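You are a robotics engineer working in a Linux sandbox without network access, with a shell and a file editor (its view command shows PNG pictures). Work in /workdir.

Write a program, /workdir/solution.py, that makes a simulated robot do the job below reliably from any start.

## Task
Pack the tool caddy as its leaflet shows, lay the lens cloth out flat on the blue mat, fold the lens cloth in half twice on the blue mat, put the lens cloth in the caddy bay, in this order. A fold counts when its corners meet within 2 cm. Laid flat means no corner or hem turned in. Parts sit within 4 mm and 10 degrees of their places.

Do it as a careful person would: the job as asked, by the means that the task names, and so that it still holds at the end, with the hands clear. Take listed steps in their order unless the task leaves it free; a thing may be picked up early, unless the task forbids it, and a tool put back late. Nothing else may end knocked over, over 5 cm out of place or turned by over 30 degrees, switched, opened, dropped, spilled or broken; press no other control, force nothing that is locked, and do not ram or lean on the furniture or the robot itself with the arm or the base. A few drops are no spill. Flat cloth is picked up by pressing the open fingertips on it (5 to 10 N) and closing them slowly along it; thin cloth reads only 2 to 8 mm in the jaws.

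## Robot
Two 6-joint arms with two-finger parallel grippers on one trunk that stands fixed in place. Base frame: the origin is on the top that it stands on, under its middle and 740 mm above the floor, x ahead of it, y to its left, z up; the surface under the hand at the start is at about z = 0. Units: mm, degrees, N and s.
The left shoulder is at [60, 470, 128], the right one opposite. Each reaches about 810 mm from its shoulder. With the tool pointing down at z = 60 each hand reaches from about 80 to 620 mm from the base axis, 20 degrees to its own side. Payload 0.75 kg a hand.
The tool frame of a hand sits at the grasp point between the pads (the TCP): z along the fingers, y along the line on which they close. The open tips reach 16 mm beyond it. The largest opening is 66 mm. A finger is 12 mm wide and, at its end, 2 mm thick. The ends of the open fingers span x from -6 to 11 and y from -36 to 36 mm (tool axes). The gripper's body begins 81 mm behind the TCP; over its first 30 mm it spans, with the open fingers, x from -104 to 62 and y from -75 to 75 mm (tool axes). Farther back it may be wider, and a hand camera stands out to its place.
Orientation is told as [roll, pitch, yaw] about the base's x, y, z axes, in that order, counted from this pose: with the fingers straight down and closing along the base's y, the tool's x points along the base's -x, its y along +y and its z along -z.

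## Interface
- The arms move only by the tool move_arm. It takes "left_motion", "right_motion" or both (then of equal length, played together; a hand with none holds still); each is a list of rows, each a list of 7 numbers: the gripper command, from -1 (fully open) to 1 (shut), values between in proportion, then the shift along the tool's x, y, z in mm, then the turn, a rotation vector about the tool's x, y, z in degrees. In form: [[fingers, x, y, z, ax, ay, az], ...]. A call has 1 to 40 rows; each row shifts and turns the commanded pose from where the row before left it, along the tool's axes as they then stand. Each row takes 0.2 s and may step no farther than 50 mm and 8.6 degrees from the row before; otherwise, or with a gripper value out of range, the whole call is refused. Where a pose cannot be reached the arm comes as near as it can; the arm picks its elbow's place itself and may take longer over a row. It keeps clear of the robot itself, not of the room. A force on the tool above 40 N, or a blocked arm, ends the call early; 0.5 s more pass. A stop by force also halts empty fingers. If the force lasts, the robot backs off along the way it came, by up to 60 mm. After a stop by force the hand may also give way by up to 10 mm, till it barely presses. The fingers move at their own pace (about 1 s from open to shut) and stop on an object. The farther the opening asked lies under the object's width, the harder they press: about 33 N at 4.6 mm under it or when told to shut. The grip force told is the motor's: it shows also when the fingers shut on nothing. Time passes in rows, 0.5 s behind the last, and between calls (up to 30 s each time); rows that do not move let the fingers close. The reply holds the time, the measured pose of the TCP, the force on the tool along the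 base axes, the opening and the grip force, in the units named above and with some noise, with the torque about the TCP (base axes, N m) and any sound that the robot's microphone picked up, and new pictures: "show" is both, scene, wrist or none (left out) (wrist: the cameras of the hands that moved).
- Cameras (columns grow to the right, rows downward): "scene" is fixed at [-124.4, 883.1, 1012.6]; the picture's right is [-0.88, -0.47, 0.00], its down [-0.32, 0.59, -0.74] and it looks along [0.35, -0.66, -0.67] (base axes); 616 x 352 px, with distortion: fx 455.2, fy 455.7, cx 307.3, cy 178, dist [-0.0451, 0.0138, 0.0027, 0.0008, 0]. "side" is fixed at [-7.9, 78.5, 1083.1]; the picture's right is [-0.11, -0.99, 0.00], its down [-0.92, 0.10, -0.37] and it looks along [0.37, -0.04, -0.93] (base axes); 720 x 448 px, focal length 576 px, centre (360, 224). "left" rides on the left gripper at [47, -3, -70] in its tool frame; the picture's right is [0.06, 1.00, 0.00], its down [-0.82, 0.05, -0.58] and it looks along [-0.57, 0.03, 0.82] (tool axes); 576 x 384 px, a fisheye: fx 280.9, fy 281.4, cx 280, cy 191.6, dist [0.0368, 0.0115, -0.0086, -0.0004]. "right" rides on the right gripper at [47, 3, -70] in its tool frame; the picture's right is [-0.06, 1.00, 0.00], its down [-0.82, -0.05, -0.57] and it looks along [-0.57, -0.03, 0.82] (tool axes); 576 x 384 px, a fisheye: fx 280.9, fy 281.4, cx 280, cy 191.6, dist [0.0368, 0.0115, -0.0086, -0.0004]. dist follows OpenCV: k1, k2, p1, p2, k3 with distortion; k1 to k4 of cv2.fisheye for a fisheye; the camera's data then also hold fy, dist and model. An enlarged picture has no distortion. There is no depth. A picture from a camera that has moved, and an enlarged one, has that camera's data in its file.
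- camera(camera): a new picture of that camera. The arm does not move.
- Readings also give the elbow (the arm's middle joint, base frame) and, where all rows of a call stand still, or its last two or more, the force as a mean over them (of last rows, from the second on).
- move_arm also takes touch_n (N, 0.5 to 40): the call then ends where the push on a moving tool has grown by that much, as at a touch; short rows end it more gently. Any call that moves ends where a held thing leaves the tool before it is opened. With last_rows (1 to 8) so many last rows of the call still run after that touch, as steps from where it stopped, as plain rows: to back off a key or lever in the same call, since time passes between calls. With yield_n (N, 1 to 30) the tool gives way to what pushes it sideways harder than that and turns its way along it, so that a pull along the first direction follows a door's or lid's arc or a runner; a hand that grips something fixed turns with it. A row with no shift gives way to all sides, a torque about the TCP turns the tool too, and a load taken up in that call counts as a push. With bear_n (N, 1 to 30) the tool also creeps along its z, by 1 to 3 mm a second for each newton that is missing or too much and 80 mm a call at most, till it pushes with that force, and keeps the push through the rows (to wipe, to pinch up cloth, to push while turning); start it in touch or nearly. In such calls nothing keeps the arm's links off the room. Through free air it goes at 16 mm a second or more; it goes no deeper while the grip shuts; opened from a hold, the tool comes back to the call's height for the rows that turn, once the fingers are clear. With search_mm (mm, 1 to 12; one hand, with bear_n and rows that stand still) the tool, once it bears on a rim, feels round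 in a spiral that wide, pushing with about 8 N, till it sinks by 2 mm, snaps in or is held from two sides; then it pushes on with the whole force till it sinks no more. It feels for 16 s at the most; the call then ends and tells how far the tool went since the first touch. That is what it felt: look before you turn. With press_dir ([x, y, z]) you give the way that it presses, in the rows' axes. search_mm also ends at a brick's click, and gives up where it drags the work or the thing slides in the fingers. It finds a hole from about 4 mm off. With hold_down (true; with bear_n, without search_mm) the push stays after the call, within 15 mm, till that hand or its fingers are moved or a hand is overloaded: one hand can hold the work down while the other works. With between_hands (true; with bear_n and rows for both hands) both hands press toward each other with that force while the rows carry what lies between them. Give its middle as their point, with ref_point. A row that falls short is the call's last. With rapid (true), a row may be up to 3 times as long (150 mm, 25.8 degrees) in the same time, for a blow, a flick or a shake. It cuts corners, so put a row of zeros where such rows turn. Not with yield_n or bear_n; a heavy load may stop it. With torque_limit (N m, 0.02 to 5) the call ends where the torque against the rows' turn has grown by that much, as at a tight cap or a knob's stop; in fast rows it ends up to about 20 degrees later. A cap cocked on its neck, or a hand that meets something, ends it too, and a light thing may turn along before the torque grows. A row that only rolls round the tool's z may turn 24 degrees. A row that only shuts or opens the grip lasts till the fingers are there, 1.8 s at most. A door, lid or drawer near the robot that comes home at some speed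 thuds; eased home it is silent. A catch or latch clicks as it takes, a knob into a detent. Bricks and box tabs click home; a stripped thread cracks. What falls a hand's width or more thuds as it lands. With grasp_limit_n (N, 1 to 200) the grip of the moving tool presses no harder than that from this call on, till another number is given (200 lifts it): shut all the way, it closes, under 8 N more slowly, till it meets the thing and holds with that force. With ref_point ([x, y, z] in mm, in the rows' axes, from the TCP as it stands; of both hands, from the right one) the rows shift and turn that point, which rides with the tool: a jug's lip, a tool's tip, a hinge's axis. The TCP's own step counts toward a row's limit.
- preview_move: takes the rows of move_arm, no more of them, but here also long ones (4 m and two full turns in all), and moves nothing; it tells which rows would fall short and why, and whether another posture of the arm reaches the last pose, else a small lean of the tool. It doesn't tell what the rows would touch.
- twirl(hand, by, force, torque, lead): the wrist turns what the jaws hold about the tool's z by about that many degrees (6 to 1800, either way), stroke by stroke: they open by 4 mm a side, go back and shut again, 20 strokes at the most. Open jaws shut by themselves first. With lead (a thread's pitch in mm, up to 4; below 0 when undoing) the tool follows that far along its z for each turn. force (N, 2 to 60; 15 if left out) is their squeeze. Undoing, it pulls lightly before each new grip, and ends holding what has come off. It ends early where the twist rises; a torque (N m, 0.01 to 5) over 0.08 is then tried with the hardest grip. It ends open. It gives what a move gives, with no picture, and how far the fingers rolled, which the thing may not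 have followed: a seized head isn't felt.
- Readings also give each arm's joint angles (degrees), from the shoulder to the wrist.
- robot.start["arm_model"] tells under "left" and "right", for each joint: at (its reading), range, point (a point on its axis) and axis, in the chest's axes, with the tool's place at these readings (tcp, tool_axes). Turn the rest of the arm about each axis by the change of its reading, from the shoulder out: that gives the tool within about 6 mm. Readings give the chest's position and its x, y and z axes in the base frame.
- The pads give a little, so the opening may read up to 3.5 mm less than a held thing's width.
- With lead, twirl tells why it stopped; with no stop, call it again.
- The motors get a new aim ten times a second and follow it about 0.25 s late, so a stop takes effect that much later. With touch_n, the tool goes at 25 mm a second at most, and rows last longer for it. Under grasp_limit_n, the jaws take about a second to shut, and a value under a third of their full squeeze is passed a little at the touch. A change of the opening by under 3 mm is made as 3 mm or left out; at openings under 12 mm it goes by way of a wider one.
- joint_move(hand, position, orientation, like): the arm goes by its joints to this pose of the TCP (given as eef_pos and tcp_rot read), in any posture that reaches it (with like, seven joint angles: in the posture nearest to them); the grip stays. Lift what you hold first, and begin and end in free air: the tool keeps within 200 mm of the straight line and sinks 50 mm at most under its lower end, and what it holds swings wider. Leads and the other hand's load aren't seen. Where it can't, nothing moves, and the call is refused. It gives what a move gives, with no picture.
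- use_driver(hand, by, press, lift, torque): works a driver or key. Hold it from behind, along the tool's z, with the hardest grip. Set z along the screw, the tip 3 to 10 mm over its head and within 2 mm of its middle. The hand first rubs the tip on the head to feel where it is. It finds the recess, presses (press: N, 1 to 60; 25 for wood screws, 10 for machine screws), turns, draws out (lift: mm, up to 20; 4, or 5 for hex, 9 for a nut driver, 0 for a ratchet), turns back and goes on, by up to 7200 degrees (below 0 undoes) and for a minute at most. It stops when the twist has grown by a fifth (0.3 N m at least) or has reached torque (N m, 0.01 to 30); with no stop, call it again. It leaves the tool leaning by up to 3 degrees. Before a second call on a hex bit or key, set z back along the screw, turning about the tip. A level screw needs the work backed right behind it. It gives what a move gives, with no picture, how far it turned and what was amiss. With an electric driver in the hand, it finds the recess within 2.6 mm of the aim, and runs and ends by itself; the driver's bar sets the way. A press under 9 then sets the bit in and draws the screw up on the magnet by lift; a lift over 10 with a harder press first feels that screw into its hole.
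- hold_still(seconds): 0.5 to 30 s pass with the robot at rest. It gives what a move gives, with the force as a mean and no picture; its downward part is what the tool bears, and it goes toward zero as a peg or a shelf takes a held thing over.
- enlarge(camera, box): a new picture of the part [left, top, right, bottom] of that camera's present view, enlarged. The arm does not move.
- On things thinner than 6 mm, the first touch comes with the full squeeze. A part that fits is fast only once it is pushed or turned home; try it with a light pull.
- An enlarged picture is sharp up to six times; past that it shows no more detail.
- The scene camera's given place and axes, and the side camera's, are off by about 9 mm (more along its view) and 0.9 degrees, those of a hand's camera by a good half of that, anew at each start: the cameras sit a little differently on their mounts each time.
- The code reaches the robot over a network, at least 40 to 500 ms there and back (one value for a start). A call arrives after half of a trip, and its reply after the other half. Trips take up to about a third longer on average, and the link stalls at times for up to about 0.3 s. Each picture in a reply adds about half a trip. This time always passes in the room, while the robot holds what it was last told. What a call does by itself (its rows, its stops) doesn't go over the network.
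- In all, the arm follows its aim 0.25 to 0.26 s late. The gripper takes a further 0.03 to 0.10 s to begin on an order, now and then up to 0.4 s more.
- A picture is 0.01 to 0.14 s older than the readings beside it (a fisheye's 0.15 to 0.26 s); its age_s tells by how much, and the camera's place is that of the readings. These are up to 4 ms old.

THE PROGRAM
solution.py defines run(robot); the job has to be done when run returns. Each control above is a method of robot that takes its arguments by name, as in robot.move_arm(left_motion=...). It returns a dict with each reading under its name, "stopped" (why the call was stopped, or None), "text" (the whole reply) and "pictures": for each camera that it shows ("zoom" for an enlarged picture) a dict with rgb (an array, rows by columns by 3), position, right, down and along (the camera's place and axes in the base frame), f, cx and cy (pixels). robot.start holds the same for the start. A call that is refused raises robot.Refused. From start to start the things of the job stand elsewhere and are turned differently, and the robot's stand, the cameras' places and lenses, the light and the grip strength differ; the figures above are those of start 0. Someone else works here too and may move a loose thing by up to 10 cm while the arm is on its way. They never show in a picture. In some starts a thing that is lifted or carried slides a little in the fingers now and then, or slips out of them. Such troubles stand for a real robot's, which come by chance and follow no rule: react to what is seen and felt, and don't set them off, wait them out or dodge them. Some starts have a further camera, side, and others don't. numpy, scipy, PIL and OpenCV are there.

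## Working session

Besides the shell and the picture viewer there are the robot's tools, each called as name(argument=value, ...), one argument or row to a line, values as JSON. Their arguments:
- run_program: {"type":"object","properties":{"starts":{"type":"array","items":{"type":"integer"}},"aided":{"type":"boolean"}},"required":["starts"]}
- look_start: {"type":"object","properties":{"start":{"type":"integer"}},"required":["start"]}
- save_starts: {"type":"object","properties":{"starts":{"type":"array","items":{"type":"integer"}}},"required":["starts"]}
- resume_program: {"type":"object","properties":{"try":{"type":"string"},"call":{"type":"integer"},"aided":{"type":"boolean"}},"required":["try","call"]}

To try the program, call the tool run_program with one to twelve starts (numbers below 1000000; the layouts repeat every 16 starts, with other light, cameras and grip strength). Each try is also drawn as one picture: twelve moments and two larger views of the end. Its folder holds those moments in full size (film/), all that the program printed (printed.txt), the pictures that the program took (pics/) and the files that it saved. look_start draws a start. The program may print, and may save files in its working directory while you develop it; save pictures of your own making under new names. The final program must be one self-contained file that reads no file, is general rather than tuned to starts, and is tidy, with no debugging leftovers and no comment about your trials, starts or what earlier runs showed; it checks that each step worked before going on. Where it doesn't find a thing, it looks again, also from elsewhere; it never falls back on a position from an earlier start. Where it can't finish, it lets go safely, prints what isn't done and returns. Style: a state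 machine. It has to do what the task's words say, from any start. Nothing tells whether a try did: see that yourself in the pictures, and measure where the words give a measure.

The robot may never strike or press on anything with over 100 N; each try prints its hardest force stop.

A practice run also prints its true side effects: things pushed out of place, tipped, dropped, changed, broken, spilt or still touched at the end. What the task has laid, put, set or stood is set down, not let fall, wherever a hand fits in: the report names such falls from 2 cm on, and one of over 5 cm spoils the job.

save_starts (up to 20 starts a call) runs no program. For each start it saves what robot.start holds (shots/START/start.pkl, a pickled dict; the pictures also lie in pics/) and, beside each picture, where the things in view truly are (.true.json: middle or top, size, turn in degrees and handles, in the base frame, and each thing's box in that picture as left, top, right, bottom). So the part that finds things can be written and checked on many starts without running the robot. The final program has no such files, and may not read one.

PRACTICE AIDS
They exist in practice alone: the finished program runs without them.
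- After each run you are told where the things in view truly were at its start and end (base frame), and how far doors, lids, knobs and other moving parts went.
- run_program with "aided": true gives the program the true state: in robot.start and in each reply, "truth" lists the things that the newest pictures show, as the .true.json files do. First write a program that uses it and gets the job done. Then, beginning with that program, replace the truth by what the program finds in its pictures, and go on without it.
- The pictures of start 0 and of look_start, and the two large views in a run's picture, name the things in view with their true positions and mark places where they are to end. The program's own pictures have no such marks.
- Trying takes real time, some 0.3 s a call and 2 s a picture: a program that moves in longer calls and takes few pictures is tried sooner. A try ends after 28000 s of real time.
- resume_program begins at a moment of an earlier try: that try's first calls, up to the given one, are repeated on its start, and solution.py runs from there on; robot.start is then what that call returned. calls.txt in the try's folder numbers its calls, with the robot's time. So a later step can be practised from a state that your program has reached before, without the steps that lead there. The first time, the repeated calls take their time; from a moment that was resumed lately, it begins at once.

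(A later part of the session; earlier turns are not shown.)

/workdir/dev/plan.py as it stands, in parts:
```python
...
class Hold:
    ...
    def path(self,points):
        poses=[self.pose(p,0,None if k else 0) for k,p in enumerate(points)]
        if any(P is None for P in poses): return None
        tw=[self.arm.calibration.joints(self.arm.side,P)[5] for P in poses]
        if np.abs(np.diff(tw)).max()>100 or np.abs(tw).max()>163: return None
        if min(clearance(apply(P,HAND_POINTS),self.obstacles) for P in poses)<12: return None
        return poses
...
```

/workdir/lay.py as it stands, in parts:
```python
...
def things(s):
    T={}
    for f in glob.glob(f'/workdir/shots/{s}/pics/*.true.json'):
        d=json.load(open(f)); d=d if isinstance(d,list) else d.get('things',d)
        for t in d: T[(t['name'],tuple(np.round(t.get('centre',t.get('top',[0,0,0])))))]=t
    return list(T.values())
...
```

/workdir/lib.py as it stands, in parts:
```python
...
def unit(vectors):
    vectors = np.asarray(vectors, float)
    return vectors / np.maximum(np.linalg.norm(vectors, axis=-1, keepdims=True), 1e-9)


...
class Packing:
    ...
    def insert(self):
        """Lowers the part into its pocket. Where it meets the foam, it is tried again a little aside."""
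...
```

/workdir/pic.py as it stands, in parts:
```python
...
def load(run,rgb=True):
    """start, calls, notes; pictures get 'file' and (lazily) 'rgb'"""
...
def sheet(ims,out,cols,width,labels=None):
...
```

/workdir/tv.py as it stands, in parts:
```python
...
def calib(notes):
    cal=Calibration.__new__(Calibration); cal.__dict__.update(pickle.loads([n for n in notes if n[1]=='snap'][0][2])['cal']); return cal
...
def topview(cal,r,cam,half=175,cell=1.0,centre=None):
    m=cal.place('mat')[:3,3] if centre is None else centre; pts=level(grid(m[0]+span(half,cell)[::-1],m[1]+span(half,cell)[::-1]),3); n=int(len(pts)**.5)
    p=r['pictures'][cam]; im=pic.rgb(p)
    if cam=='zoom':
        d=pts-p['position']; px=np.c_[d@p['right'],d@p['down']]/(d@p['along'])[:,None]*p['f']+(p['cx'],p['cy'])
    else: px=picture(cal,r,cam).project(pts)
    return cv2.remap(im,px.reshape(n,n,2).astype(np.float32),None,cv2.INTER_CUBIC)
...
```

```bash
cd /workdir; for f in dev/cloth.py dev/plan.py dev/exp.py dev/e4b.py dev/cl10.py; do echo "#### $f"; cat $f; done
```

```text
#### dev/cloth.py
def tips(point,yaw,lean=(0,0)):
    P=hand_pose(point,yaw,lean)@frame(-TIP)
    return raised(P,5*abs(P[2,0]))
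def reach_tips(arm,point,yaw,least=0,way=None,most=66,avoid=(),width=0):
    way=unit(np.subtract(point,arm.shoulder)[:2]) if way is None else np.array(way,float)[:2]
    for a in np.arange(least,most+1,2.0):
        P=tips(point,yaw,way*a)
        if arm.reaches(P) and w_reach(arm,P)<588 and min(clearance(hand_points(raised(P,h),width),avoid) for h in (0,30,60))>10: return P
    print('  !! unreachable',arm.side,point); return P
def w_reach(arm,P): return np.linalg.norm(P[:3,3]-200*P[:3,2]-arm.shoulder)
def together(w,goals,pace=15,**k):
    paths={a:[] for a in goals}; last={a:a.pose for a in goals}
    for i in range(len(next(iter(goals.values())))):
        n=max(len(a.line(last[a],g[i],pace)) for a,g in goals.items())
        for a,g in goals.items():
            paths[a]+=a.line(last[a],g[i],pace,count=n); last[a]=g[i]
    if len(goals)==2:
        gap=min(clearance(hand_points(p,w.left.opening),hand_solids(q,w.right.opening)) for p,q in zip(paths[w.left],paths[w.right]))
        if gap<12: print('  !! hand gap',round(gap))
    return w.follow(paths,**k)
def press(w,goals,depth=None):
    if depth is None:
        depth={a:4/a.stiffness for a in goals}
        if not together(w,{a:[raised(P,5)] for a,P in goals.items()},pace=10): return None
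    for k in range(5):
        if not w.follow({a:[raised(P,-depth[a])] for a,P in goals.items()},free=False): return None
        todo=[a for a in goals if not 8<a.force[2]<22]
        if not todo: break
        for a in todo: depth[a]+=np.clip((12-a.force[2])/a.stiffness,-4,4)
    return depth
def grip(w,arms,width,rows=3,**k):
    g=1-2*width/66
    return w.play({a:[a.aim]*(rows+2*(width==0)) for a in arms},grips={a:np.linspace(a.grip,g,rows+1)[1:] for a in arms},**k)
def pinch(w,goals,rows=2):
    depth=press(w,goals)
    if depth is None: return False
    if not grip(w,list(goals),0,rows):
        press(w,goals,depth); grip(w,list(goals),0,1)
    together(w,{a:[raised(P,12)] for a,P in goals.items()},pace=8,look=True)
    print('  holds',*[(a.side[0],a.opening) for a in goals]); return all(a.opening>0.7 for a in goals)
MATBOX=[170,140,430,370]
def own(w,c,maty=190):
    return apply(w.mat@inverse(upright(370,maty)),np.array(c['own_corners']))
def flat(p,z): return np.array([p[0],p[1],z],float)
def seer(w):
    maty=round((w.mat[1,3]-40)/50)*50+40
    def see(say=True):
        r=w.robot.enlarge(camera='side',box=[150,100,520,380]); c=truth(r,'lens cloth')[0]; C=own(w,c,maty)
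        if say: print(' [%d]'%len(w.robot.calls),' '.join('%d,%d,%d'%tuple(p) for p in C),c['lies_open'],int(c['top_z']))
        return C,c['lies_open']
    return see
def scrape_pose(edge,inward,W,outside,roll,yaw,lean=0,floor=2.0):
    """outer fingertip on the floor, `outside` beyond the edge; lean about the closing line"""
    ahead=about_z(yaw)[:,0]
    Rm=turn(np.cross(inward,UP)*roll)@hand_pose((0,0,0),yaw,ahead[:2]*lean)[:3,:3]
    sgn=-np.sign(Rm[:,1]@inward)
    tip=flat(edge-inward*outside,floor+5*abs(Rm[2,0]))
    return frame(tip-Rm@(TIP+(0,sgn*W/2,0)),Rm)
#### dev/plan.py
def fingers_at(point,yaw,lean=0,roll=0,opening=0):
    ahead=about_z(yaw)[:,0]
    rotation=turn(ahead*roll)@hand_pose((0,0,0),yaw,ahead[:2]*lean)[:3,:3]
    return frame(point+(5*abs(rotation[2,0])+opening/2*abs(rotation[2,1]))*UP-rotation@TIP,rotation)
def room(w):
    c=w.caddy
    S=[block((-178,178),(-106,106),(0,27),500),block((-165,-8),(-62,96),(0,44),500),block((-112,-83),(-52,0),(0,61),500),block((-112,-83),(-94,-64),(0,91),500),block((-166,-12),(-94,-60),(0,47),500),
       Solid(np.vstack([grid((196,390),(-192,235),(0,)),grid((348,390),(-192,235),(258,))]),500)]
    return [s.placed(c) for s in S]+[block((-500,900),(-900,900),(-50,0),500)]
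class Hold:
    def __init__(self,arm,yaw,lean,obstacles): self.arm,self.yaw,self.lean,self.obstacles=arm,yaw,lean,obstacles
    def pose(self,point,opening=0,roll=None):
        out=unit(((point-self.arm.shoulder)@about_z(self.yaw))[:2])
        for a in np.arange(0,41 if roll is None else 19,2.0):
            P=fingers_at(point,self.yaw,self.lean+a*out[0]*0.5,a*out[1],opening) if roll is None else fingers_at(point,self.yaw,self.lean+a*np.sign(out[0]),roll,opening)
            if w_reach(self.arm,P)<588 and self.arm.reaches(P): return P
    def path(self,points):
        poses=[self.pose(p,0,None if k else 0) for k,p in enumerate(points)]
        if any(P is None for P in poses): return None
        tw=[self.arm.calibration.joints(self.arm.side,P)[5] for P in poses]
        if np.abs(np.diff(tw)).max()>100 or np.abs(tw).max()>163: return None
        if min(clearance(apply(P,HAND_POINTS),self.obstacles) for P in poses)<12: return None
        return poses
def arm_points(arm,P,opening):
    j=arm.calibration.joints(arm.side,P); wrist=P[:3,3]-HAND_LENGTH*P[:3,2]
    return wrist-np.linspace(0,FOREARM,11)[:,None]*(about_z(j[0])@about_y(j[1]+j[2]))[:,2]
def gap(a,P,b,Q,opening):
    A,B=arm_points(a,P,opening),arm_points(b,Q,opening); SP,SQ=hand_solids(P,opening),hand_solids(Q,opening)
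    return min(clearance(hand_points(P,opening),SQ),clearance(A,SQ)-32,clearance(B,SP)-32,np.linalg.norm(A[:,None]-B,axis=2).min()-64)
def plan(w,tracks,ways,obstacles=None):
    obstacles=room(w) if obstacles is None else obstacles; options={}
    for arm,points in tracks.items():
        options[arm]=[]
        for side,lean in itertools.product((1,-1),span(32,4)):
            h=Hold(arm,heading(ways[arm])+90*side,lean,obstacles); poses=h.path(points)
            if poses: options[arm].append((lean**2+0.5*max(180-tilt_of(P) for P in poses)**2+abs(arm.calibration.joints(arm.side,poses[0])[5]),h,poses))
        if not options[arm]: print('  no plan',arm.side,np.round(points[0])); return None
    for combo in sorted(itertools.product(*options.values()),key=lambda c:sum(o[0] for o in c)):
        if len(combo)==2:
            (_,a,A),(_,b,B)=combo
            if any(gap(a.arm,P,b.arm,Q,45)<18 for P,Q in zip(A,B)): continue
        print('  plan',[(h.arm.side[0],round(wrap(h.yaw)),int(h.lean),[round(180-tilt_of(P)) for P in ps]) for _,h,ps in combo]); return {h.arm:h for _,h,_ in combo}
    print('  no pair')
def reach_over(w,goals,height=70):
    """both hands to poses above the cloth"""
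    for a,P in goals.items():
        if np.linalg.norm(a.pose[:3,3]-P[:3,3])>150 or abs(wrap(yaw_of(a.pose)-yaw_of(P)))>30:
            back=unit((a.shoulder-P[:3,3])*(1,1,0))*60*(len(goals)>1); w.travel(a,moved(P,back+(height+20)*UP),height=110)
    together(w,{a:[raised(a.pose,max(0,height-a.pose[2,3])),raised(P,height),raised(P,30)] for a,P in goals.items()},pace=30,look=True)
def gather(w,holds,hems,ways,G,W,anchored=True,roll=0,floor=2.8,rows=6):
    """inner finger G from the hem point, outer finger W before it"""
    goals={}
    for a,h in holds.items():
        s=np.sign(about_z(h.yaw)[:,1]@ways[a])
        goals[a]=h.pose(flat(hems[a]+ways[a]*(G-W/2),floor),W,s*roll); a.set_opening(W)
        if goals[a] is None: print('  !! far'); goals[a]=fingers_at(flat(hems[a]+ways[a]*(G-W/2),floor),h.yaw,h.lean+18*np.sign(h.lean),s*roll,W)
    reach_over(w,goals); depth=press(w,goals)
    if depth is None: return False
    sh=np.r_[np.linspace(0,1,rows+1)[1:]]; g0={a:a.grip for a in goals}
    paths={a:[moved(P,ways[a]*W/2*s*anchored-(depth[a]+W/2*s*np.sin(np.radians(roll)))*UP) for s in sh] for a,P in goals.items()}
    if not w.follow(paths,free=False,look=True,grips={a:g0[a]+(1-g0[a])*sh for a in goals}):
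        ends={a:raised(p[-1],depth[a]) for a,p in paths.items()}; press(w,ends,depth); grip(w,list(goals),0,1)
    print('  closed',*[(a.side[0],a.opening,((a.tip-hems[a])@ways[a]).round(1),a.tip[2].round(1),a.force[2]) for a in goals])
    together(w,{a:[raised(a.pose,16)] for a in goals},pace=8,look=True)
    print('  holds',*[(a.side[0],a.opening) for a in goals]); return all(a.opening>0.6 for a in goals)
def lead(w,holds,tracks,opening=0,**k):
    return together(w,{a:[h.pose(p,opening) for p in tracks[a]] for a,h in holds.items()},**k)
def unroll(w,holds,ends,way,z,length):
    grip(w,list(holds),50,1,look=True)
    lead(w,holds,{a:[flat(ends[a],z),flat(ends[a]+way*length,z)] for a in holds},50,pace=10,look=True)
    together(w,{a:[raised(a.pose,20),a.pose@frame((0,0,-85))] for a in holds},pace=25)
def watcher(w):
    maty=round((w.mat[1,3]-40)/50)*50+40; cam='side' if 'side' in w.robot.start['pictures'] else 'scene'; p=w.robot.start['pictures'][cam]
    d=grid((200,570),(maty-390,maty+160),(0,))-p['position']; px=np.c_[d@p['right'],d@p['down']]/(d@p['along'])[:,None]*p['f']+(p['cx'],p['cy'])
    box=[int(v) for v in np.r_[np.maximum(px.min(0),0),np.minimum(px.max(0),np.array(p['rgb'].shape[1::-1])-1)]]
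    def see(tag=''):
        r=w.robot.enlarge(camera=cam,box=box); c=truth(r,'lens cloth')[0]; C=own(w,c,maty)
        print(' [%d]'%len(w.robot.calls),tag,' '.join('%d,%d,%d'%tuple(p) for p in C),c['lies_open'],int(c['top_z']))
        return C,c['lies_open']
    return see,maty
#### dev/exp.py
X,Y=np.eye(3)[:2]
def mat_y(w): return round((w.mat[1,3]-40)/50)*50+40
def watcher(w):
    maty=mat_y(w); cam='side' if 'side' in LOG.get('cams',('side',)) else 'scene'
    def see(tag='',box=None):
        r=w.robot.enlarge(camera=cam,box=box or ([150,100,600,380] if cam=='side' else [100,40,500,330])); c=truth(r,'lens cloth')[0]; C=own(w,c,maty)
        say(tag,' '.join('%d,%d,%d'%tuple(p) for p in C),c['lies_open'],int(c['top_z']),'spread',round(max(np.linalg.norm(a-b) for a in C for b in C)))
        return C,c['lies_open']
    return see
def rolled(edge,way,width,roll,yaw,lean,floor):
    """outer fingertip on the floor at edge"""
    return scrape_pose(edge,way,width,0,roll,yaw,lean,floor)
def scrape(w,specs,G,W,stack,floor=2.0,rows=8,extra=4.0,most=24):
    """specs: arm -> (edge point, way, yaw, lean)"""
    shares=np.linspace(0,1,rows+1); paths={}
    for a,(edge,way,yaw,lean) in specs.items():
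        paths[a]=[]
        for s in shares:
            width=W*(1-s); roll=np.degrees(np.arcsin(min(stack/max(width,1e-3),np.sin(np.radians(most)))))
            paths[a].append(rolled(edge+way*(G-width*np.cos(np.radians(roll))),way,width,roll,yaw,lean,floor))
        a.set_opening(W)
    goals={a:p[0] for a,p in paths.items()}; reach_over(w,goals); depth=press(w,goals)
    say('pressed',*[(a.side[0],round(depth[a],1),a.force[2],(a.pose-goals[a])[:3,3].round(1)) for a in goals])
    w.wait(next(iter(goals)),look=True); g0={a:a.grip for a in goals}
    done=0
    for part in (slice(1,rows//2+1),slice(rows//2+1,None)):
        ok=w.play({a:a.aims([raised(P,-depth[a]-extra/a.stiffness) for P in paths[a][part]],False)[:-2] for a in goals},look=True,grips={a:g0[a]+(1-g0[a])*shares[part] for a in goals})
        say('closing',ok,*[(a.side[0],a.opening,a.force[2],(a.pose-paths[a][part][-1])[:3,3].round(1)) for a in goals])
    grip(w,list(goals),0,1)
    together(w,{a:[raised(a.pose,16)] for a in goals},pace=8,look=True)
    say('holds',*[(a.side[0],a.opening) for a in goals])
def least_lean(arm,make):
    for lean in sorted(span(44,2),key=abs):
        if all(arm.at_ease(P) for P in make(lean)): return lean
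    say('no lean'); return 0
#### dev/e4b.py
def trial(robot):
    w=begin(robot); R=w.right; see=watcher(w); C,_=see('start'); bay=apply(w.caddy,(90,0,0)); wall=flat(bay+Y*106,0)
    spine=np.array([C[:,0].mean()+121,C[:,1].mean()-62,2]); way=-X; yaw=90
    if V in (1,2):
        G,W=18,30
        lean=least_lean(R,lambda l:[rolled(spine+way*(G-W),way,W,10,yaw,l,2),rolled(spine+way*G,way,0,24,yaw,l,2)])
        scrape(w,{R:(spine,way,yaw,lean)},G,W,5.5,rows=6); see('held'); t=R.tip; end=bay-Y*(60-G+8)
    if V==1:
        pts=[(t+(45,-3,0),5,22),(t+(90,-20,0),25,28),(wall+(-15,35,0),55,45),(wall+(5,-10,0),80,52),(wall+(5,-60,0),90,48),(end+Y*35,90,34),(end,90,18)]
        poses=[R.eased(fingers_at(flat(p,z),yaw-a,0,18)) for p,a,z in pts]
    if V==2:
        pts=[(t+(-10,0,0),0,70),(t+(-50,0,0),0,130),(t+(-50,0,0),20,185),(bay+Y*50,90,185),(bay+Y*50,90,125),(bay+Y*15,90,90),(bay-Y*25,90,50),(end,90,18)]
        poses=[R.eased(fingers_at(flat(p,z),yaw-a,0,18)) for p,a,z in pts]
    if V==3:
        corner=spine-Y*60; way=unit(Y-X); yaw=135; spot=corner+way*22
        lean=least_lean(R,lambda l:[fingers_at(flat(spot,2),yaw,l)]); P=fingers_at(flat(spot,2),yaw,lean); R.set_opening(62)
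        reach_over(w,{R:P}); d=press(w,{R:P}); w.wait(R,look=True); grip(w,[R],30,3,look=True); grip(w,[R],0,3,look=True); w.move(R,raised(R.pose,16),pace=8,look=True)
        say('holds',R.opening); see('held'); t=R.tip; end=bay+(45,-52,0)
        pts=[(t+(50,-5,0),-10,24),(t+(110,-20,0),-10,34),(wall+(10,0,0),5,50),(wall+(25,-60,0),20,50),(end+(-12,35,0),20,34),(end,10,18)]
        poses=[R.eased(fingers_at(flat(p,z),yaw-a,lean/2)) for p,a,z in pts]
    w.move(R,*poses[:3],pace=15,look=True); see('turned'); w.move(R,*poses[3:5],pace=15,look=True); see('over'); w.move(R,*poses[5:],pace=15,look=True); see('in')
    grip(w,[R],26,2,look=True); w.move(R,raised(R.pose,90),look=True); w.park(R); C,_=see('end'); say(C.mean(0)-bay)
#### dev/cl10.py
VARIANTS=[dict(one=(37,32,True,0),many=(32,44,True,4),hover=4,flip=0),dict(one=(30,42,True,2),many=(32,44,True,4),hover=3,flip=1),
          dict(one=(37,32,False,0),many=(40,50,False,4),hover=4,flip=1),dict(one=(24,36,True,2),many=(40,52,True,4),hover=2,flip=0)]
def survey(w,maty):
    R=w.right; toW=w.caddy@inverse(upright(392,maty-280)); found={}
    for P in [gaze((150,-250,0),330,70,-25),gaze((310,-350,0),330,25,-20),gaze((330,-540,0),330,-15,-20),gaze((520,-540,0),330,-10,-10),gaze((660,-470,0),330,0,0),gaze((500,-360,0),330,15,-10)]:
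        w.travel(R,P,look=True); w.robot.note('survey')
        for t in w.reply.get('truth') or []:
            if t['name'] in ('solder pump','tip pack','pocket multimeter','meter battery','flux bottle','solder spool','tip cleaner','wire spool'): found[tuple(t['centre'])]=t
    for t in sorted(found.values(),key=lambda t:-t['centre'][0]):
        p=flat(apply(toW,t['centre']),max(t['size'][2]+45,95)); b=heading(p-R.shoulder)
        yaw=b if t['size'][0]==t['size'][1] else b+wrap(t['yaw']-b,180)
        P=reach_tips(R,p,yaw,most=36)
        if R.reaches(P) and clearance(hand_points(P,66),room(w)[5:])>10: w.travel(R,P,look=True,height=max(120,p[2]+15)); w.robot.note('close',t)
def trial(robot):
    w=begin(robot); R,L=w.right,w.left; m=w.mat[:3,3]; see,maty=watcher(w); X,Y=np.eye(3)[:2]
    C=np.array(truth(robot.start,'lens cloth')[0]['own_corners'])
    layout=LAYOUT[tuple(truth(robot.start,"solder pump")[0]["centre"][:2])]; V=VARIANTS[{0:0,5:1,1:0,2:1,6:2,10:3,3:0,4:1,7:2,8:2,9:3,11:3}[layout]]; print(V,maty)
    survey(w,maty)
    def overview(tag):
        together(w,{R:[tips((260,m[1]-330,200),20)],L:[raised(L.pose,max(0,130-L.pose[2,3]))]},pace=45); w.travel(L,gaze(m-(20,20,0),370,-60,-25,slant=40),look=True)
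        w.travel(L,tips((260,m[1]+260,200),-40)); r=see(tag); snap(w); return r
    C=apply(w.caddy@inverse(upright(392,maty-280)),C)
    end=(C[2]+C[3])/2; along=unit((C[0]+C[1])/2-end); spot=end+16*along; spot[2]=1; yaw=heading(-along)
    P=tips(spot,yaw); w.travel(R,raised(P,50),look=True); pinch(w,{R:P},3)
    w.move(R,raised(P,30),tips(spot+(-90,0,150),yaw),reach_tips(R,(330,-350,350),yaw,20),pace=30)
    hd=-15 if maty>150 else -5; d=about_z(hd)[:,0]; wide=np.array([245,m[1]-(55 if maty>150 else 35),0])
    def at(s,z): return reach_tips(R,wide+s*d+z*UP,hd)
    w.move(R,at(-60,340),swing=True,pace=35)
    w.move(R,*[at(s,z) for s,z in [(-60,245),(-10,210),(60,155),(140,80),(200,30),(222,12)]],pace=25); grip(w,[R],50,1)
    w.move(R,R.pose@frame((0,0,-80)),pace=25)
    C,op=overview('strip')
    def hem(C,way):
        i=int(np.argmin([(C[k]+C[(k+1)%4])@way for k in range(4)])); a,b=i,(i+1)%4; na,nb=(i-1)%4,(i+2)%4
        return (a,na,b,nb) if (C[a]-C[b])@np.cross(UP,way)>0 else (b,nb,a,na)
    def corner(c,n,left):
        way=unit((C[n]-C[c])*(1,1,0)); return flat(C[c]+np.cross(UP,way)*(-11 if left else 11),2),way
    def take(holds,corners):
        spec=V['one']
        for attempt in range(3):
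            hw={a:corner(*v) for a,v in corners.items()}
            gather(w,{a:holds[a] for a in corners},{a:v[0] for a,v in hw.items()},{a:v[1] for a,v in hw.items()},*spec,floor=2+0.8*(spec[0]>spec[1]))
            corners={a:v for a,v in corners.items() if a.opening<0.6}
            if not corners: return spec[0]
            C[:]=see('missed')[0]; spec=(37+8*attempt,32+8*attempt,False,0)
        raise SystemExit
    def lay_tracks(G):
        yr=m[1]-140+11+(10 if maty<150 else 0); far=m[0]-140+240-G; e=37-G
        pts=[(240,150),(190,255+e),(145,250+e),(195,205+e),(285+e/2,140+e/2),(365+e,70),(far-25,28),(far,10)]
        return {R:[np.array([x,yr,z]) for x,z in pts],L:[np.array([x,yr+221-5*(k==0),z]) for k,(x,z) in enumerate(pts)]}
    for it in range(3):
        l,ln,r,rn=hem(C,X); print('LAY')
        if it==0 or op<0.7:
            p,way=corner(l,ln,True); holds={L:Hold(L,heading(way)-90,12,[])}; V1=V['one']; V['one']=(37,32,False,0); take(holds,{L:(l,ln,True)})
            pivot=C[ln]; t0=L.tip; y0=holds[L].yaw
            w.move(L,*[tips(flat(pivot+about_z(-a)@(t0-pivot),8),y0-a*0.8,about_z(y0-a*0.8)[:2,0]*(12+a/4)) for a in np.linspace(0,(50 if maty>150 else 58)*(it==0),6)],pace=14,look=True); C,_=see('fan')
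            p,way=corner(r,rn,False)
            holds[R]=Hold(R,heading(way)+90,16,[]); G=take(holds,{R:(r,rn,False)}); V['one']=V1
            holds={R:Hold(R,90,12,[]),L:Hold(L,-90,12,[])}
        else:
            hw={L:corner(l,ln,True),R:corner(r,rn,False)}; T=lay_tracks(37)
            holds=plan(w,{a:[hw[a][0]]+T[a] for a in (L,R)},{a:hw[a][1] for a in (L,R)})
            G=take(holds,{L:(l,ln,True),R:(r,rn,False)})
            for h in holds.values(): h.yaw=90*np.sign(wrap(h.yaw))
        T=lay_tracks(G); together(w,{L:[raised(L.pose,30)],R:[raised(R.pose,30)]},pace=20)
        lead(w,holds,{a:t[:3] for a,t in T.items()},pace=28); print('  hang',(L.tip-R.tip).round(),L.force[1],R.force[1],L.opening,R.opening)
        lead(w,holds,{a:t[3:] for a,t in T.items()},pace=22); unroll(w,holds,{a:t[-1] for a,t in T.items()},X,3+V['hover'],G+15)
        C,op=overview('laid'); sides=[np.linalg.norm(C[k]-C[k-1]) for k in range(4)]; print('  sides',np.round(sides))
        if op>0.97 and min(sides)>230: break
    print('FOLD1'); n,nn,f,fn=hem(C,Y); G=V['one'][0]
    for near,far in ((R,L),(L,R))[::1 if maty>100 else -1]:
        ids={near:(n,nn,True),far:(f,fn,False)}; hw={a:corner(*v) for a,v in ids.items()}; way=unit(hw[R][1]+hw[L][1]); yf=m[1]-25
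        def spot(a,y,z): return flat(hw[a][0]+way*(y-hw[a][0][1])/way[1],z)
        pull={a:[spot(a,hw[a][0][1]+G+8,50),spot(a,hw[a][0][1]+G-10,85),spot(a,yf-163-37+G*0+0,90)] for a in ids}
        pull={a:t[:2]+[spot(a,yf-163-(37-G),90)] for a,t in pull.items()}
        arc=lambda end:[flat(end-way*s,z) for s,z in ((88,85),(55,62),(18,27),(0,11))]
        holds=plan(w,{a:[hw[a][0]+way*16]+pull[a]+arc(spot(a,yf-G,0))+[spot(a,yf+20,20)] for a in ids},{a:way for a in ids})
        if holds: break
    G=take(holds,ids); lead(w,holds,pull,pace=18,look=True); C,_=see('pulled')
    ends={near:C[nn]-way*(G-2)+unit(C[fn]-C[nn])*11,far:C[fn]-way*(G-2)+unit(C[nn]-C[fn])*11}
    lead(w,holds,{a:arc(e) for a,e in ends.items()},pace=18); see('down'); unroll(w,holds,ends,way,4.5+V['hover'],G+15)
    C,op=overview('fold1'); print('RESULT1',(C[n]-C[nn]).round(),(C[f]-C[fn]).round())
    G,W,anch,roll=V['many']; way=unit((C[n]+C[nn]-C[f]-C[fn])*(1,1,0)); right=np.cross(UP,way); pairs=((f,fn),(n,nn))
    spine=min((C[a]+C[b])@right/2 for a,b in pairs)+118
    def place(s,t): return flat(way*s+right*t,2)
    sf=min(C[f]@way,C[fn]@way); sn=(C[n]+C[nn])@way/2; short=abs((C[f]-C[fn])@way)
    hems={L:place(sf,max(C[f]@right,C[fn]@right)+11),R:place(sf,(C[f]+C[fn])@right/2+118-12)}; G+=short/2; W+=short/2
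    shift=((C[n]+C[nn]-C[f]-C[fn])@right)/2*right
    ends={a:p+way*(sn-sf-(G-short/2-3))+shift for a,p in hems.items()}
    def arc2(start,goal,end):
        d=np.linalg.norm((goal-start)[:2]); return [flat(start+(goal-start)*s,h*d+z) for s,h,z in [(.12,.16,10),(.35,.36,8),(.5,.42,8),(.65,.34,8),(.88,.12,end),(1,0,end)]]
    T={a:arc2(hems[a]+way*G,ends[a],15) for a in (L,R)}
    holds=plan(w,{a:[hems[a]+way*10]+T[a]+[flat(ends[a]+way*50,10)] for a in (L,R)},{L:way,R:way})
    gather(w,holds,hems,{L:way,R:way},G,W,anch,roll,2)
    lead(w,holds,{a:t[:3] for a,t in T.items()},pace=16,look=True); see('up'); lead(w,holds,{a:t[3:] for a,t in T.items()},pace=16); unroll(w,holds,ends,way,8+V['hover'],G+15)
    C,op=overview('fold2'); print('RESULT2',round(max(np.linalg.norm((a-b)[:2]) for a in C for b in C)))
    G,W,anch,roll=V['many']; G+=10; W+=10; diag=unit(right-way); aside=np.cross(UP,diag); spot=flat(diag*(C@diag).min()+aside*(C@aside).mean(),2); bay=apply(w.caddy,(90,0,0)); length=165-G
    out=unit((1,-1,0))*(1 if V['flip'] else -1); tail=bay-out*78
    T=[flat(spot+diag*(G+s),z) for s,z in ((10,50),(55,110),(100,length+25))]+[flat(tail+out*s,z) for s,z in ((-5,length+50),(-5,length+8),(45,length*0.7),(length-25,40),(length,20))]
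    holds=plan(w,{R:[spot+diag*10]+T},{R:diag}); gather(w,holds,{R:spot},{R:diag},G,W,anch,roll,2)
    lead(w,holds,{R:T[:3]},pace=18,look=True); see('hangs'); lead(w,holds,{R:[raised(frame(T[2]),25)[:3,3]]+T[3:]},pace=18); see('in bay')
    grip(w,[R],24,2,look=True); w.move(R,R.pose@frame((0,0,-90)),look=True); w.park(R)
    C,op=see('end'); print('RESULT3',round(max(np.linalg.norm((a-b)[:2]) for a in C for b in C)),(C.mean(0)-bay).round())
```

```bash
cd /workdir; cat tv.py pic.py fake.py dryp.py calls.py; ls runs | tr '\n' ' ' | cut -c1-1500; df -h . | tail -1
```

```text
"""tv.py out cols width run:calls ... : top views of the mat from the fixed camera's enlarged pictures / wrist pictures"""
import sys,pic,pickle,re
from lib import *
def calib(notes):
    cal=Calibration.__new__(Calibration); cal.__dict__.update(pickle.loads([n for n in notes if n[1]=='snap'][0][2])['cal']); return cal
def picture(cal,r,side):
    p=r['pictures'][side]; pic.rgb(p); j=backward(cal.shoulder[side],read_pose(r,side)); T=cal.tool(side,j)
    return Picture(p,side,j,r[side+'_grip_width'],T,T@cal.camera_in_tool(side))
def topview(cal,r,cam,half=175,cell=1.0,centre=None):
    m=cal.place('mat')[:3,3] if centre is None else centre; pts=level(grid(m[0]+span(half,cell)[::-1],m[1]+span(half,cell)[::-1]),3); n=int(len(pts)**.5)
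    p=r['pictures'][cam]; im=pic.rgb(p)
    if cam=='zoom':
        d=pts-p['position']; px=np.c_[d@p['right'],d@p['down']]/(d@p['along'])[:,None]*p['f']+(p['cx'],p['cy'])
    else: px=picture(cal,r,cam).project(pts)
    return cv2.remap(im,px.reshape(n,n,2).astype(np.float32),None,cv2.INTER_CUBIC)
if __name__=='__main__':
    ims=[];lab=[]
    for a in sys.argv[4:]:
        run,cam,sel=a.split(':'); st,calls,notes=pic.load(run); cal=calib(notes)
        zs=[n+1 for n,c in enumerate(calls) if cam in c[2]['pictures']]
        for s in sel.split(','):
            ns=[zs[int(s[1:])]] if s[0]=='#' and int(s[1:])<len(zs) else [] if s[0]=='#' else [n for n in zs if int(s.split('-')[0])<=n<=int(s.split('-')[-1])]
            for n in ns: ims.append(topview(cal,calls[n-1][2],cam)); lab.append(f'{run[9:]}:{n}')
    pic.sheet(ims,sys.argv[1],int(sys.argv[2]),int(sys.argv[3]),lab)
import sys,glob,pickle,os,cv2,numpy as np
def load(run,rgb=True):
    """start, calls, notes; pictures get 'file' and (lazily) 'rgb'"""
    d=run if os.path.isdir(run) else 'runs/'+run
    st,calls,notes=pickle.load(open(d+'/log.pkl','rb'))
    files={}
    for f in sorted(glob.glob(d+'/pics/*.png'),key=lambda f:int(os.path.basename(f).split('_')[0])):
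        n,cam=os.path.basename(f)[:-4].split('_',1); files.setdefault(cam,[]).append(f)
    need={}
    for c in calls:
        for cam,p in c[2]['pictures'].items(): need.setdefault(cam,[]).append(p)
    for cam,ps in need.items():
        for p,f in zip(ps,files[cam][-len(ps):]): p['file']=f
    return st,calls,notes
def rgb(p):
    if not isinstance(p['rgb'],np.ndarray): p['rgb']=cv2.imread(p['file'])[...,::-1].copy()
    return p['rgb']
def sheet(ims,out,cols,width,labels=None):
    cell=width//cols; rs=[cv2.resize(i,(cell,int(i.shape[0]*cell/i.shape[1])),interpolation=cv2.INTER_AREA if cell<i.shape[1] else cv2.INTER_CUBIC) for i in ims]
    rows=[]
    for k in range(0,len(rs),cols):
        h=max(i.shape[0] for i in rs[k:k+cols]); row=np.zeros((h,cell*cols,3),np.uint8)
        for j,i in enumerate(rs[k:k+cols]):
            row[:i.shape[0],j*cell:(j+1)*cell]=i
            if labels: cv2.putText(row,str(labels[k+j]),(j*cell+4,14),0,0.5,(255,0,255),1)
        rows.append(row)
    cv2.imwrite(out,np.vstack(rows)[...,::-1])
if __name__=='__main__':   # pic.py run cols width sel...   sel: N | A-B | cam:A-B
    out='tmp/a.png'
    if os.path.exists(out): os.remove(out)
    st,calls,notes=load(sys.argv[1]); ims=[];lab=[]
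    for s in sys.argv[4:]:
        cam,_,s=s.rpartition(':'); a,_,b=s.partition('-')
        for n in range(int(a),min(int(b or a),len(calls))+1):
            for c,p in calls[n-1][2]['pictures'].items():
                if not cam or c in cam.split(','): ims.append(rgb(p)); lab.append(f'{n} {c}')
    print(len(ims),'pictures'); sheet(ims,out,int(sys.argv[2]),int(sys.argv[3]),lab)
"""kinematic stand-in for dry runs of solution.py (catches exceptions, checks plans)"""
import pickle,sys,numpy as np,lay
import solution as S
from solution import *
class Refused(Exception): pass
class Fake:
    Refused=Refused
    def __init__(self,s):
        self.start=pickle.load(open(f'shots/{s}/start.pkl','rb')); self.things=lay.things(s); self.start['truth']=self.things; self.t=0; self.n=0
        self.cmd={a:read_pose(self.start,a) for a in('left','right')}; self.g={'left':-1,'right':-1}
    def reply(self,show=()):
        r=dict(stopped=None,text='',time_s=self.t,truth=self.things,pictures={c:self.start['pictures'][c] for c in show})
        for a,P in self.cmd.items():
            pen=max(0,2-apply(P,TIP)[2]); P=raised(P,pen); k=min(5.0,3.5e5/np.sum((P[:2,3]-(60,470 if a=='left' else -470))**2))
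            r[a+'_eef_pos']=P[:3,3].tolist(); r[a+'_tcp_rot']=Rotation.from_matrix(P[:3,:3]@POINTING_DOWN).as_euler('xyz',degrees=True).tolist()
            r[a+'_force']=[0,0,pen*k+3*(pen>0)]; r[a+'_grip_width']=max(1.8,33*(1-self.g[a])); r[a+'_grip_force']=0
        return r
    def move_arm(self,show=None,**k):
        ms={a:k[a+'_motion'] for a in self.cmd if a+'_motion' in k}; self.n+=1
        for a,rows in ms.items():
            assert 0<len(rows)<=40
            for r in rows:
                assert np.linalg.norm(r[1:4])<=50 and np.linalg.norm(r[4:])<=8.6 and abs(r[0])<=1,r
                self.cmd[a]=self.cmd[a]@step(r[1:]); self.g[a]=r[0]
        self.t+=0.2*len(rows)+0.8; return self.reply(ms if show else ())
    def joint_move(self,hand,position,orientation):
        self.cmd[hand]=frame(position,Rotation.from_euler('xyz',orientation,degrees=True).as_matrix()@POINTING_DOWN); return self.reply()
    def enlarge(self,**k): return self.reply()
def begin(robot):
    Friction.BASE=Friction.BASE*0; Friction.PER_LOAD=Friction.PER_LOAD*0
    w=S.Workplace(robot); w.calibration.state[:]=0; y=[t for t in robot.start['truth'] if t['name']=='blue mat'][0]['top'][1]
    w.calibration.put('mat',upright(370,y)); w.calibration.put('caddy',upright(392,y-280))
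    for a in (w.left,w.right): a.lost=False
    return w
"""dry run of the packing with the truth in place of vision"""
from fake import *
import fake,os
from pdata import KIND
S.begin=lambda robot:room(fake.begin(robot)); S.Logged.save=lambda s:0
def room(w):
    w.backdrop=[s.placed(w.caddy) for s in (S.LEAFLET,S.WALL)]; w.right_edge=w.caddy[1,3]-470; return w
def observe(p,picture):
    if all(q.pose is None for q in p.parts):
        T=[t for t in p.place.robot.start['truth'] if t['name'] in lay.PARTS]
        for q in p.parts:
            kind=[k for k,v in S.SHAPES.items() if v is q.shape][0]
            t=[t for t in T if KIND.get(t['name'],t['name'])==kind or t['name']=='wire spool' and kind in('red spool','black spool')][0]; T.remove(t)
            q.pose=upright(*t['centre'][:2],t['yaw']); q.score=.9
    return True
S.Packing.observe=observe; S.Packing.holds=True; S.Locator.caddy=lambda *a,**k:None
S.Search.fit=lambda s,e,*a,**k:S.Sighting(e,.9,1)
for s in map(int,sys.argv[1:]):
    print('=====',s); S.LOG['f']=open(f'tmp/dry{s}.txt','w'); S.run(Fake(s))
import sys,pic,pickle
from lib import *
np.set_printoptions(suppress=True,precision=1,linewidth=200)
st,calls,notes=pic.load(sys.argv[1]); a,b=map(int,sys.argv[2].split('-'))
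sn=[n for n in notes if n[1]=='snap']
cal=Calibration.__new__(Calibration); cal.__dict__.update(pickle.loads(sn[0][2])['cal'])
for n in range(a,min(b,len(calls))+1):
    name,kw,r=calls[n-1]
    if 'left_eef_pos' not in r: continue
    out=f"{n} {name} t={r['time_s']}"
    for s in ('left','right'):
        if s+'_motion' in kw or kw.get('hand')==s:
            T=cal.tool(s,backward(cal.shoulder[s],read_pose(r,s)))
            out+=f" | {s[0]}{len(kw.get(s+'_motion',()))} tip{apply(T,TIP)} z{T[:3,2].round(2).tolist()} F{np.array(r[s+'_force'])} o{r[s+'_grip_width']}"
    print(out,(r['stopped'] or '')[:60])
002_start0 004_start0 004_start1 004_start10 004_start4 005_start0 006_start0 006_start1 006_start2 007_start0 008_start0 009_start0 010_start0 011_start0 012_start0 012_start1 012_start3 012_start5 012_start6 012_start8 013_start0 013_start1 013_start3 013_start5 013_start6 013_start8 014_start0 014_start1 014_start3 014_start5 014_start6 014_start8 015_start0 015_start1 015_start3 015_start5 015_start6 015_start8 016_start8 017_start0 017_start1 017_start10 017_start11 017_start2 017_start3 017_start4 017_start5 017_start6 017_start7 017_start8 017_start9 018_start1 018_start10 018_start11 018_start12 018_start14 018_start2 018_start3 018_start4 018_start5 018_start6 018_start7 018_start9 019_start3 020_start3 021_start3 022_start3 
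/dev/vda        252G  3.6G   78G   5% /
```

```bash
cd /workdir; cat > tmp/init_tv.py <<'E'
import sys; sys.path.insert(0,'/workdir')
import pic,tv
from lib import *
ims=[];lab=[]
for s in (1,2,3,4,5,6,7,9):
    st,calls,notes=pic.load(f'018_start{s}'); cal=tv.calib(notes)
    c=[t for cc in calls for t in (cc[2].get('truth') or []) if t['name']=='lens cloth']
    import lay
    c=[t for t in lay.things(s) if t['name']=='lens cloth'][0]; C=np.array(c['own_corners']); m=C.mean(0)
    best=None
    for n,cc in enumerate(calls):
        r=cc[2]
        if 'right' in r['pictures'] and n<60:
            p=r['pictures']['right']; e=np.array(p['position']); a=np.array(p['along']); d=unit(C[0]+(40,-50,0)-e)
            sc=d@a-0.5*np.hypot(*d[:2])
            if e[2]>200 and (best is None or sc>best[0]): best=(sc,n)
    ims.append(tv.topview(cal,calls[best[1]][2],'right',170,1.0,m)); lab.append(f'{s}:{best[1]+1}')
    print(s,C.round().astype(int).tolist())
pic.sheet(ims,'tmp/a.png',4,1400,lab)
E
python3 tmp/init_tv.py
```

```text
1 [[179, -535, 1], [191, -646, 1], [429, -610, 1], [415, -529, 1]]
2 [[191, -524, 1], [191, -637, 1], [432, -622, 1], [426, -541, 1]]
3 [[204, -484, 1], [224, -597, 1], [458, -540, 1], [439, -465, 1]]
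4 [[177, -484, 1], [188, -598, 1], [426, -560, 1], [413, -481, 1]]
5 [[179, -413, 1], [181, -527, 1], [422, -507, 1], [414, -428, 1]]
6 [[203, -491, 1], [212, -603, 1], [452, -571, 1], [439, -493, 1]]
7 [[261, -452, 1], [260, -566, 1], [501, -552, 1], [495, -473, 1]]
9 [[214, -480, 1], [240, -589, 1], [471, -519, 1], [447, -444, 1]]
```

View /workdir/tmp/a.png

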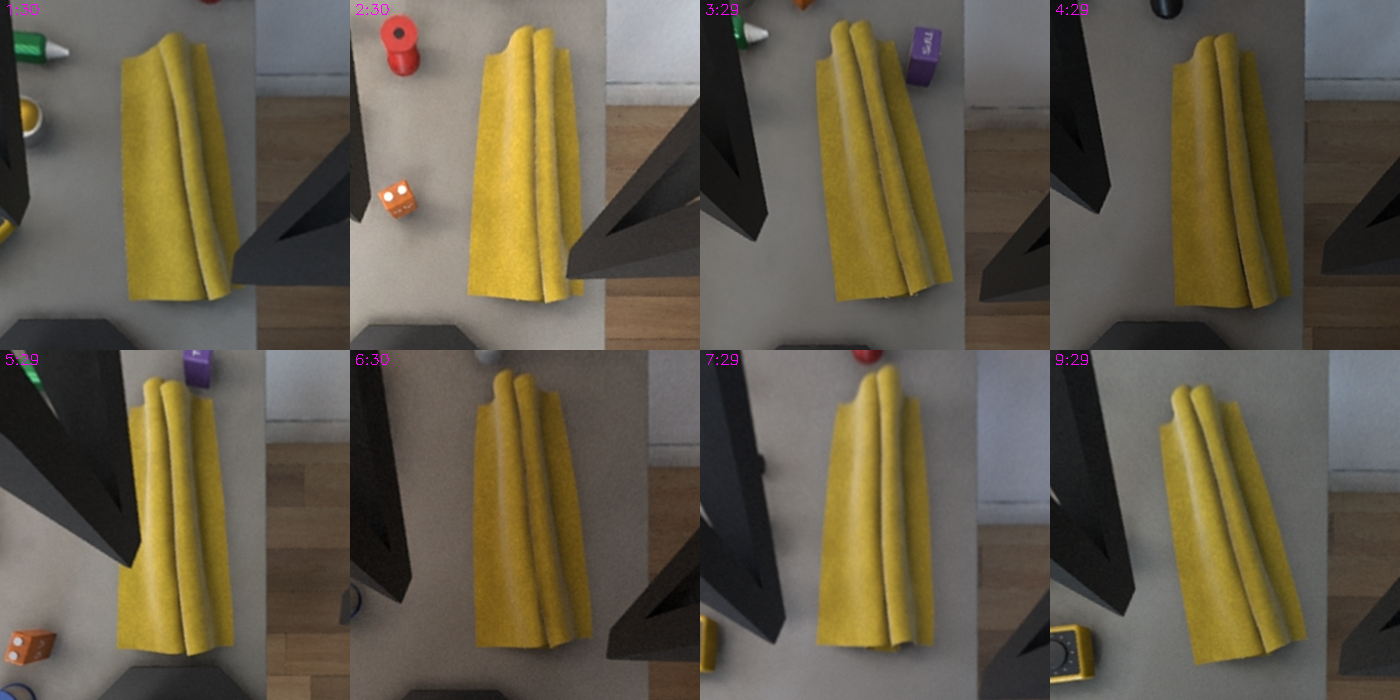

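```bash
cd /workdir; for s in 0 1 2 3 4 5 6 7 8 9 10 11; do echo "== $s: $(head -1 runs/017_start$s/printed.txt | cut -c1-110) $(ls runs/017_start$s/pics | grep -c side)"; grep -E "laid|fold1|fold2|RESULT" runs/017_start$s/printed.txt | cut -c1-110; done
```

```text
== 0: {'one': (37, 32, True, 0), 'many': (32, 44, True, 4), 'hover': 4, 'flip': 0} 190 2
== 1: {'one': (37, 32, True, 0), 'many': (32, 44, True, 4), 'hover': 4, 'flip': 0} 90 2
 [87] laid 471,195,9 459,-33,20 222,-37,3 228,203,3 0.98 20
 [106] laid 245,216,3 232,-25,3 473,-38,3 480,198,5 0.98 13
 [126] fold1 226,75,3 222,78,13 456,81,24 466,71,8 0.49 24
RESULT1 [-4.  3. 10.] [-10.  10.  16.]
 [145] fold2 226,75,3 221,79,13 231,82,11 337,8,22 0.28 30
RESULT2 136
RESULT3 127 [-22.  17.  12.]
== 2: {'one': (30, 42, True, 2), 'many': (32, 44, True, 4), 'hover': 3, 'flip': 1} 90 2
 [88] laid 452,197,8 456,-39,5 274,-72,3 247,172,3 0.87 23
== 3: {'one': (37, 32, True, 0), 'many': (32, 44, True, 4), 'hover': 4, 'flip': 0} 140 2
 [94] laid 473,246,23 492,14,18 256,-7,3 239,232,3 0.94 23
 [111] laid 222,261,3 229,14,3 464,12,7 466,247,17 0.97 17
 [128] laid 471,248,10 469,20,16 227,3,3 226,248,3 0.96 17
 [147] fold1 490,137,5 484,135,10 243,131,14 244,137,3 0.5 15
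RESULT1 [-1. -6. 11.] [-6. -2.  5.]
 [166] fold2 239,127,10 235,127,7 235,133,9 244,137,3 0.28 21
RESULT2 13
RESULT3 70 [-29.  57.  11.]
== 4: {'one': (30, 42, True, 2), 'many': (32, 44, True, 4), 'hover': 3, 'flip': 1} 140 2
 [86] laid 163,223,2 202,35,8 185,36,10 238,164,3 0.31 51
== 5: {'one': (30, 42, True, 2), 'many': (32, 44, True, 4), 'hover': 3, 'flip': 1} 190 2
== 6: {'one': (37, 32, False, 0), 'many': (40, 50, False, 4), 'hover': 4, 'flip': 1} 90 2
 [85] laid 469,201,5 463,-28,23 250,-49,3 227,180,3 0.93 25
== 7: {'one': (37, 32, False, 0), 'many': (40, 50, False, 4), 'hover': 4, 'flip': 1} 140 2
 [82] laid 473,245,13 448,25,17 236,6,3 237,244,3 0.98 17
 [107] laid 229,249,5 242,8,3 473,11,12 472,246,13 0.98 17
 [133] fold1 241,130,4 246,86,10 484,114,24 484,126,6 0.46 24
RESULT1 [  5. -44.   6.] [  0. -12.  18.]
 [153] fold2 241,129,7 261,107,9 247,114,6 287,106,12 0.24 30
RESULT2 52
RESULT3 286 [-55.  94.  16.]
== 8: {'one': (37, 32, False, 0), 'many': (40, 50, False, 4), 'hover': 4, 'flip': 1} 140 2
 [91] laid 470,248,4 469,15,22 238,0,4 225,223,3 0.96 22
 [114] laid 252,321,1 256,173,6 245,248,16 436,251,3 0.5 29
 [159] laid 438,319,4 298,244,10 468,242,17 277,262,9 0.34 43
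== 9: {'one': (24, 36, True, 2), 'many': (40, 52, True, 4), 'hover': 2, 'flip': 0} 140 2
 [85] laid 465,248,17 445,28,16 233,0,8 229,241,3 0.97 20
== 10: {'one': (24, 36, True, 2), 'many': (40, 52, True, 4), 'hover': 2, 'flip': 0} 90 2
 [83] laid 466,191,3 480,-22,10 244,-62,3 224,181,3 0.96 16
== 11: {'one': (24, 36, True, 2), 'many': (40, 52, True, 4), 'hover': 2, 'flip': 0} 140 2
```

```bash
cd /workdir; python3 calls.py 017_start3 84-95 | cut -c1-200; python3 pic.py 017_start3 4 1400 87-94
```

```text
84 move_arm t=266.7 | r6 tip[269.7 143.2  21.2] z[0.14, 0.31, -0.94] F[3.3 7.  1.8] o1.6 
85 move_arm t=268.7 | l5 tip[385.1 299.3  39.8] z[-0.37, -0.26, -0.89] F[ 2.9 -0.9  0.2] o1.6 | r5 tip[269.6 143.4  54.9] z[0.14, 0.31, -0.94] F[ 1.   0.2 -0.1] o1.6 
86 move_arm t=274.1 | l23 tip[144.5 237.  251.9] z[-0.01, -0.22, -0.98] F[ 0.4 -9.7 -1.9] o1.6 | r23 tip[141.9  26.5 248.1] z[-0.0, 0.22, -0.98] F[ 1.2 15.8  3.2] o1.6 
87 move_arm t=279.7 | l23 tip[431.6 237.6   9.6] z[-0.01, -0.21, -0.98] F[-0.6 -3.8 -0.1] o1.6 | r23 tip[429.3  28.4  17.5] z[0.04, 0.25, -0.97] F[-4.1  1.1 -0.3] o1.6 
88 move_arm t=281.3 | l1 tip[434.6 243.    9.7] z[-0.01, -0.21, -0.98] F[ 0.7 -1.4 -0.5] o50.2 | r1 tip[434.3  23.8  16.5] z[0.05, 0.24, -0.97] F[3.9 4.4 0.4] o50.0 
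89 move_arm t=284.5 | l10 tip[486.1 244.4   5.6] z[-0.01, -0.2, -0.98] F[-2.6  2.  -1.1] o50.2 | r10 tip[487.5  21.3  14.1] z[0.18, 0.31, -0.93] F[5.9 6.1 1. ] o50.0 
90 move_arm t=287.0 | l7 tip[487.6 263.4  87.4] z[-0.02, -0.2, -0.98] F[ 4.5 -1.   0.3] o50.2 | r7 tip[472.4  -5.7  91.6] z[0.17, 0.3, -0.94] F[ 1.1 -0.2 -1.6] o50.0 
91 move_arm t=290.9 | l15 tip[487.3 263.8 112.7] z[-0.02, -0.2, -0.98] F[ 0.4 -0.2 -0.8] o50.2 | r15 tip[ 260.2 -188.8  201.4] z[0.0, 0.0, -1.0] F[1.9 2.5 0.6] o50.0 
92 move_arm t=295.1 | l17 tip[310.4 198.5 259.1] z[-0.21, 0.35, -0.91] F[-0.6  1.4 -2.1] o50.2 
93 move_arm t=298.7 | l13 tip[260.9 400.3 200.2] z[-0.0, 0.0, -1.0] F[ 1.  -1.6  1.8] o50.2 
95 move_arm t=302.7 | l12 tip[223.8 267.8  94. ] z[-0.0, -0.07, -1.0] F[ 0.1 -0.7 -1.2] o32.1 
6 pictures
```

View /workdir/tmp/a.png

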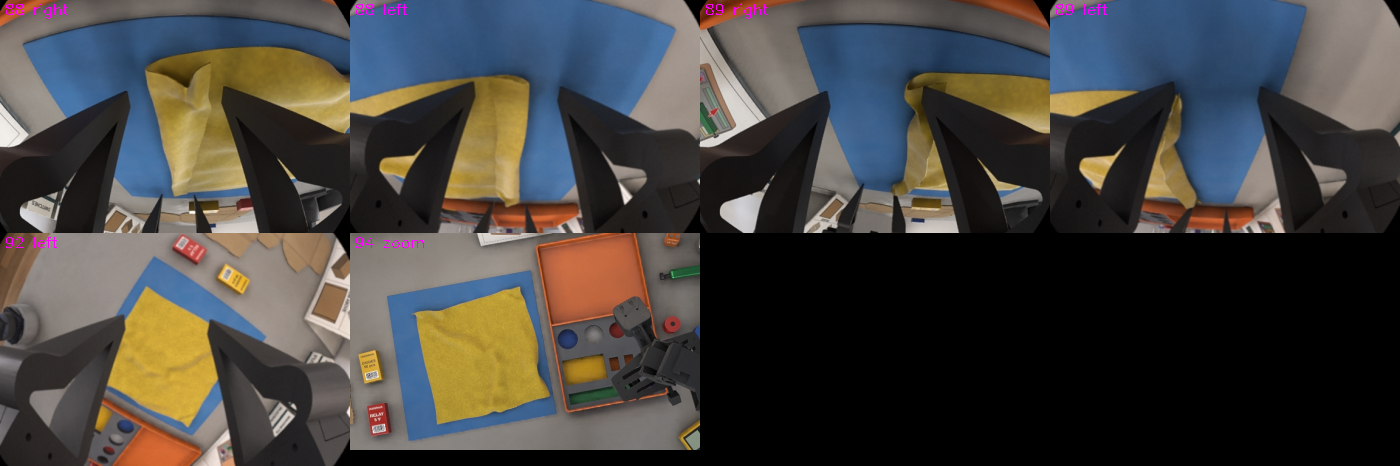

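```bash
cd /workdir; cat runs/020_start3/say.txt | cut -c1-170; python3 pic.py 020_start3 5 1500 1-30
```

```text
[1] start 239,127,10 235,127,7 235,133,9 244,137,3 0.28 21 spread 14
[5] pressed ('r', np.float64(4.3), np.float64(9.85), array([0.1, 0.5, 0.9]))
[7] closing True ('r', 15.4, np.float64(6.7), array([ 9.5, -1. ,  1.4]))
[8] closing True ('r', 2.4, np.float64(2.4), array([4.5, 0.2, 1.9]))
[10] holds ('r', 2.2)
[11] held 244,128,10 240,128,7 232,133,9 242,137,3 0.27 32 spread 13
[13] turned 422,103,8 418,104,6 411,112,10 418,114,3 0.25 61 spread 14
[15] over 509,19,5 504,21,5 500,32,9 505,31,3 0.24 73 spread 16
[17] in 514,-68,14 511,-65,11 506,-54,15 512,-55,8 0.26 45 spread 16
[21] end 513,-69,14 510,-65,10 506,-54,15 512,-55,8 0.28 26 spread 16
[21] [25.85 76.72 11.75]
16 pictures
```

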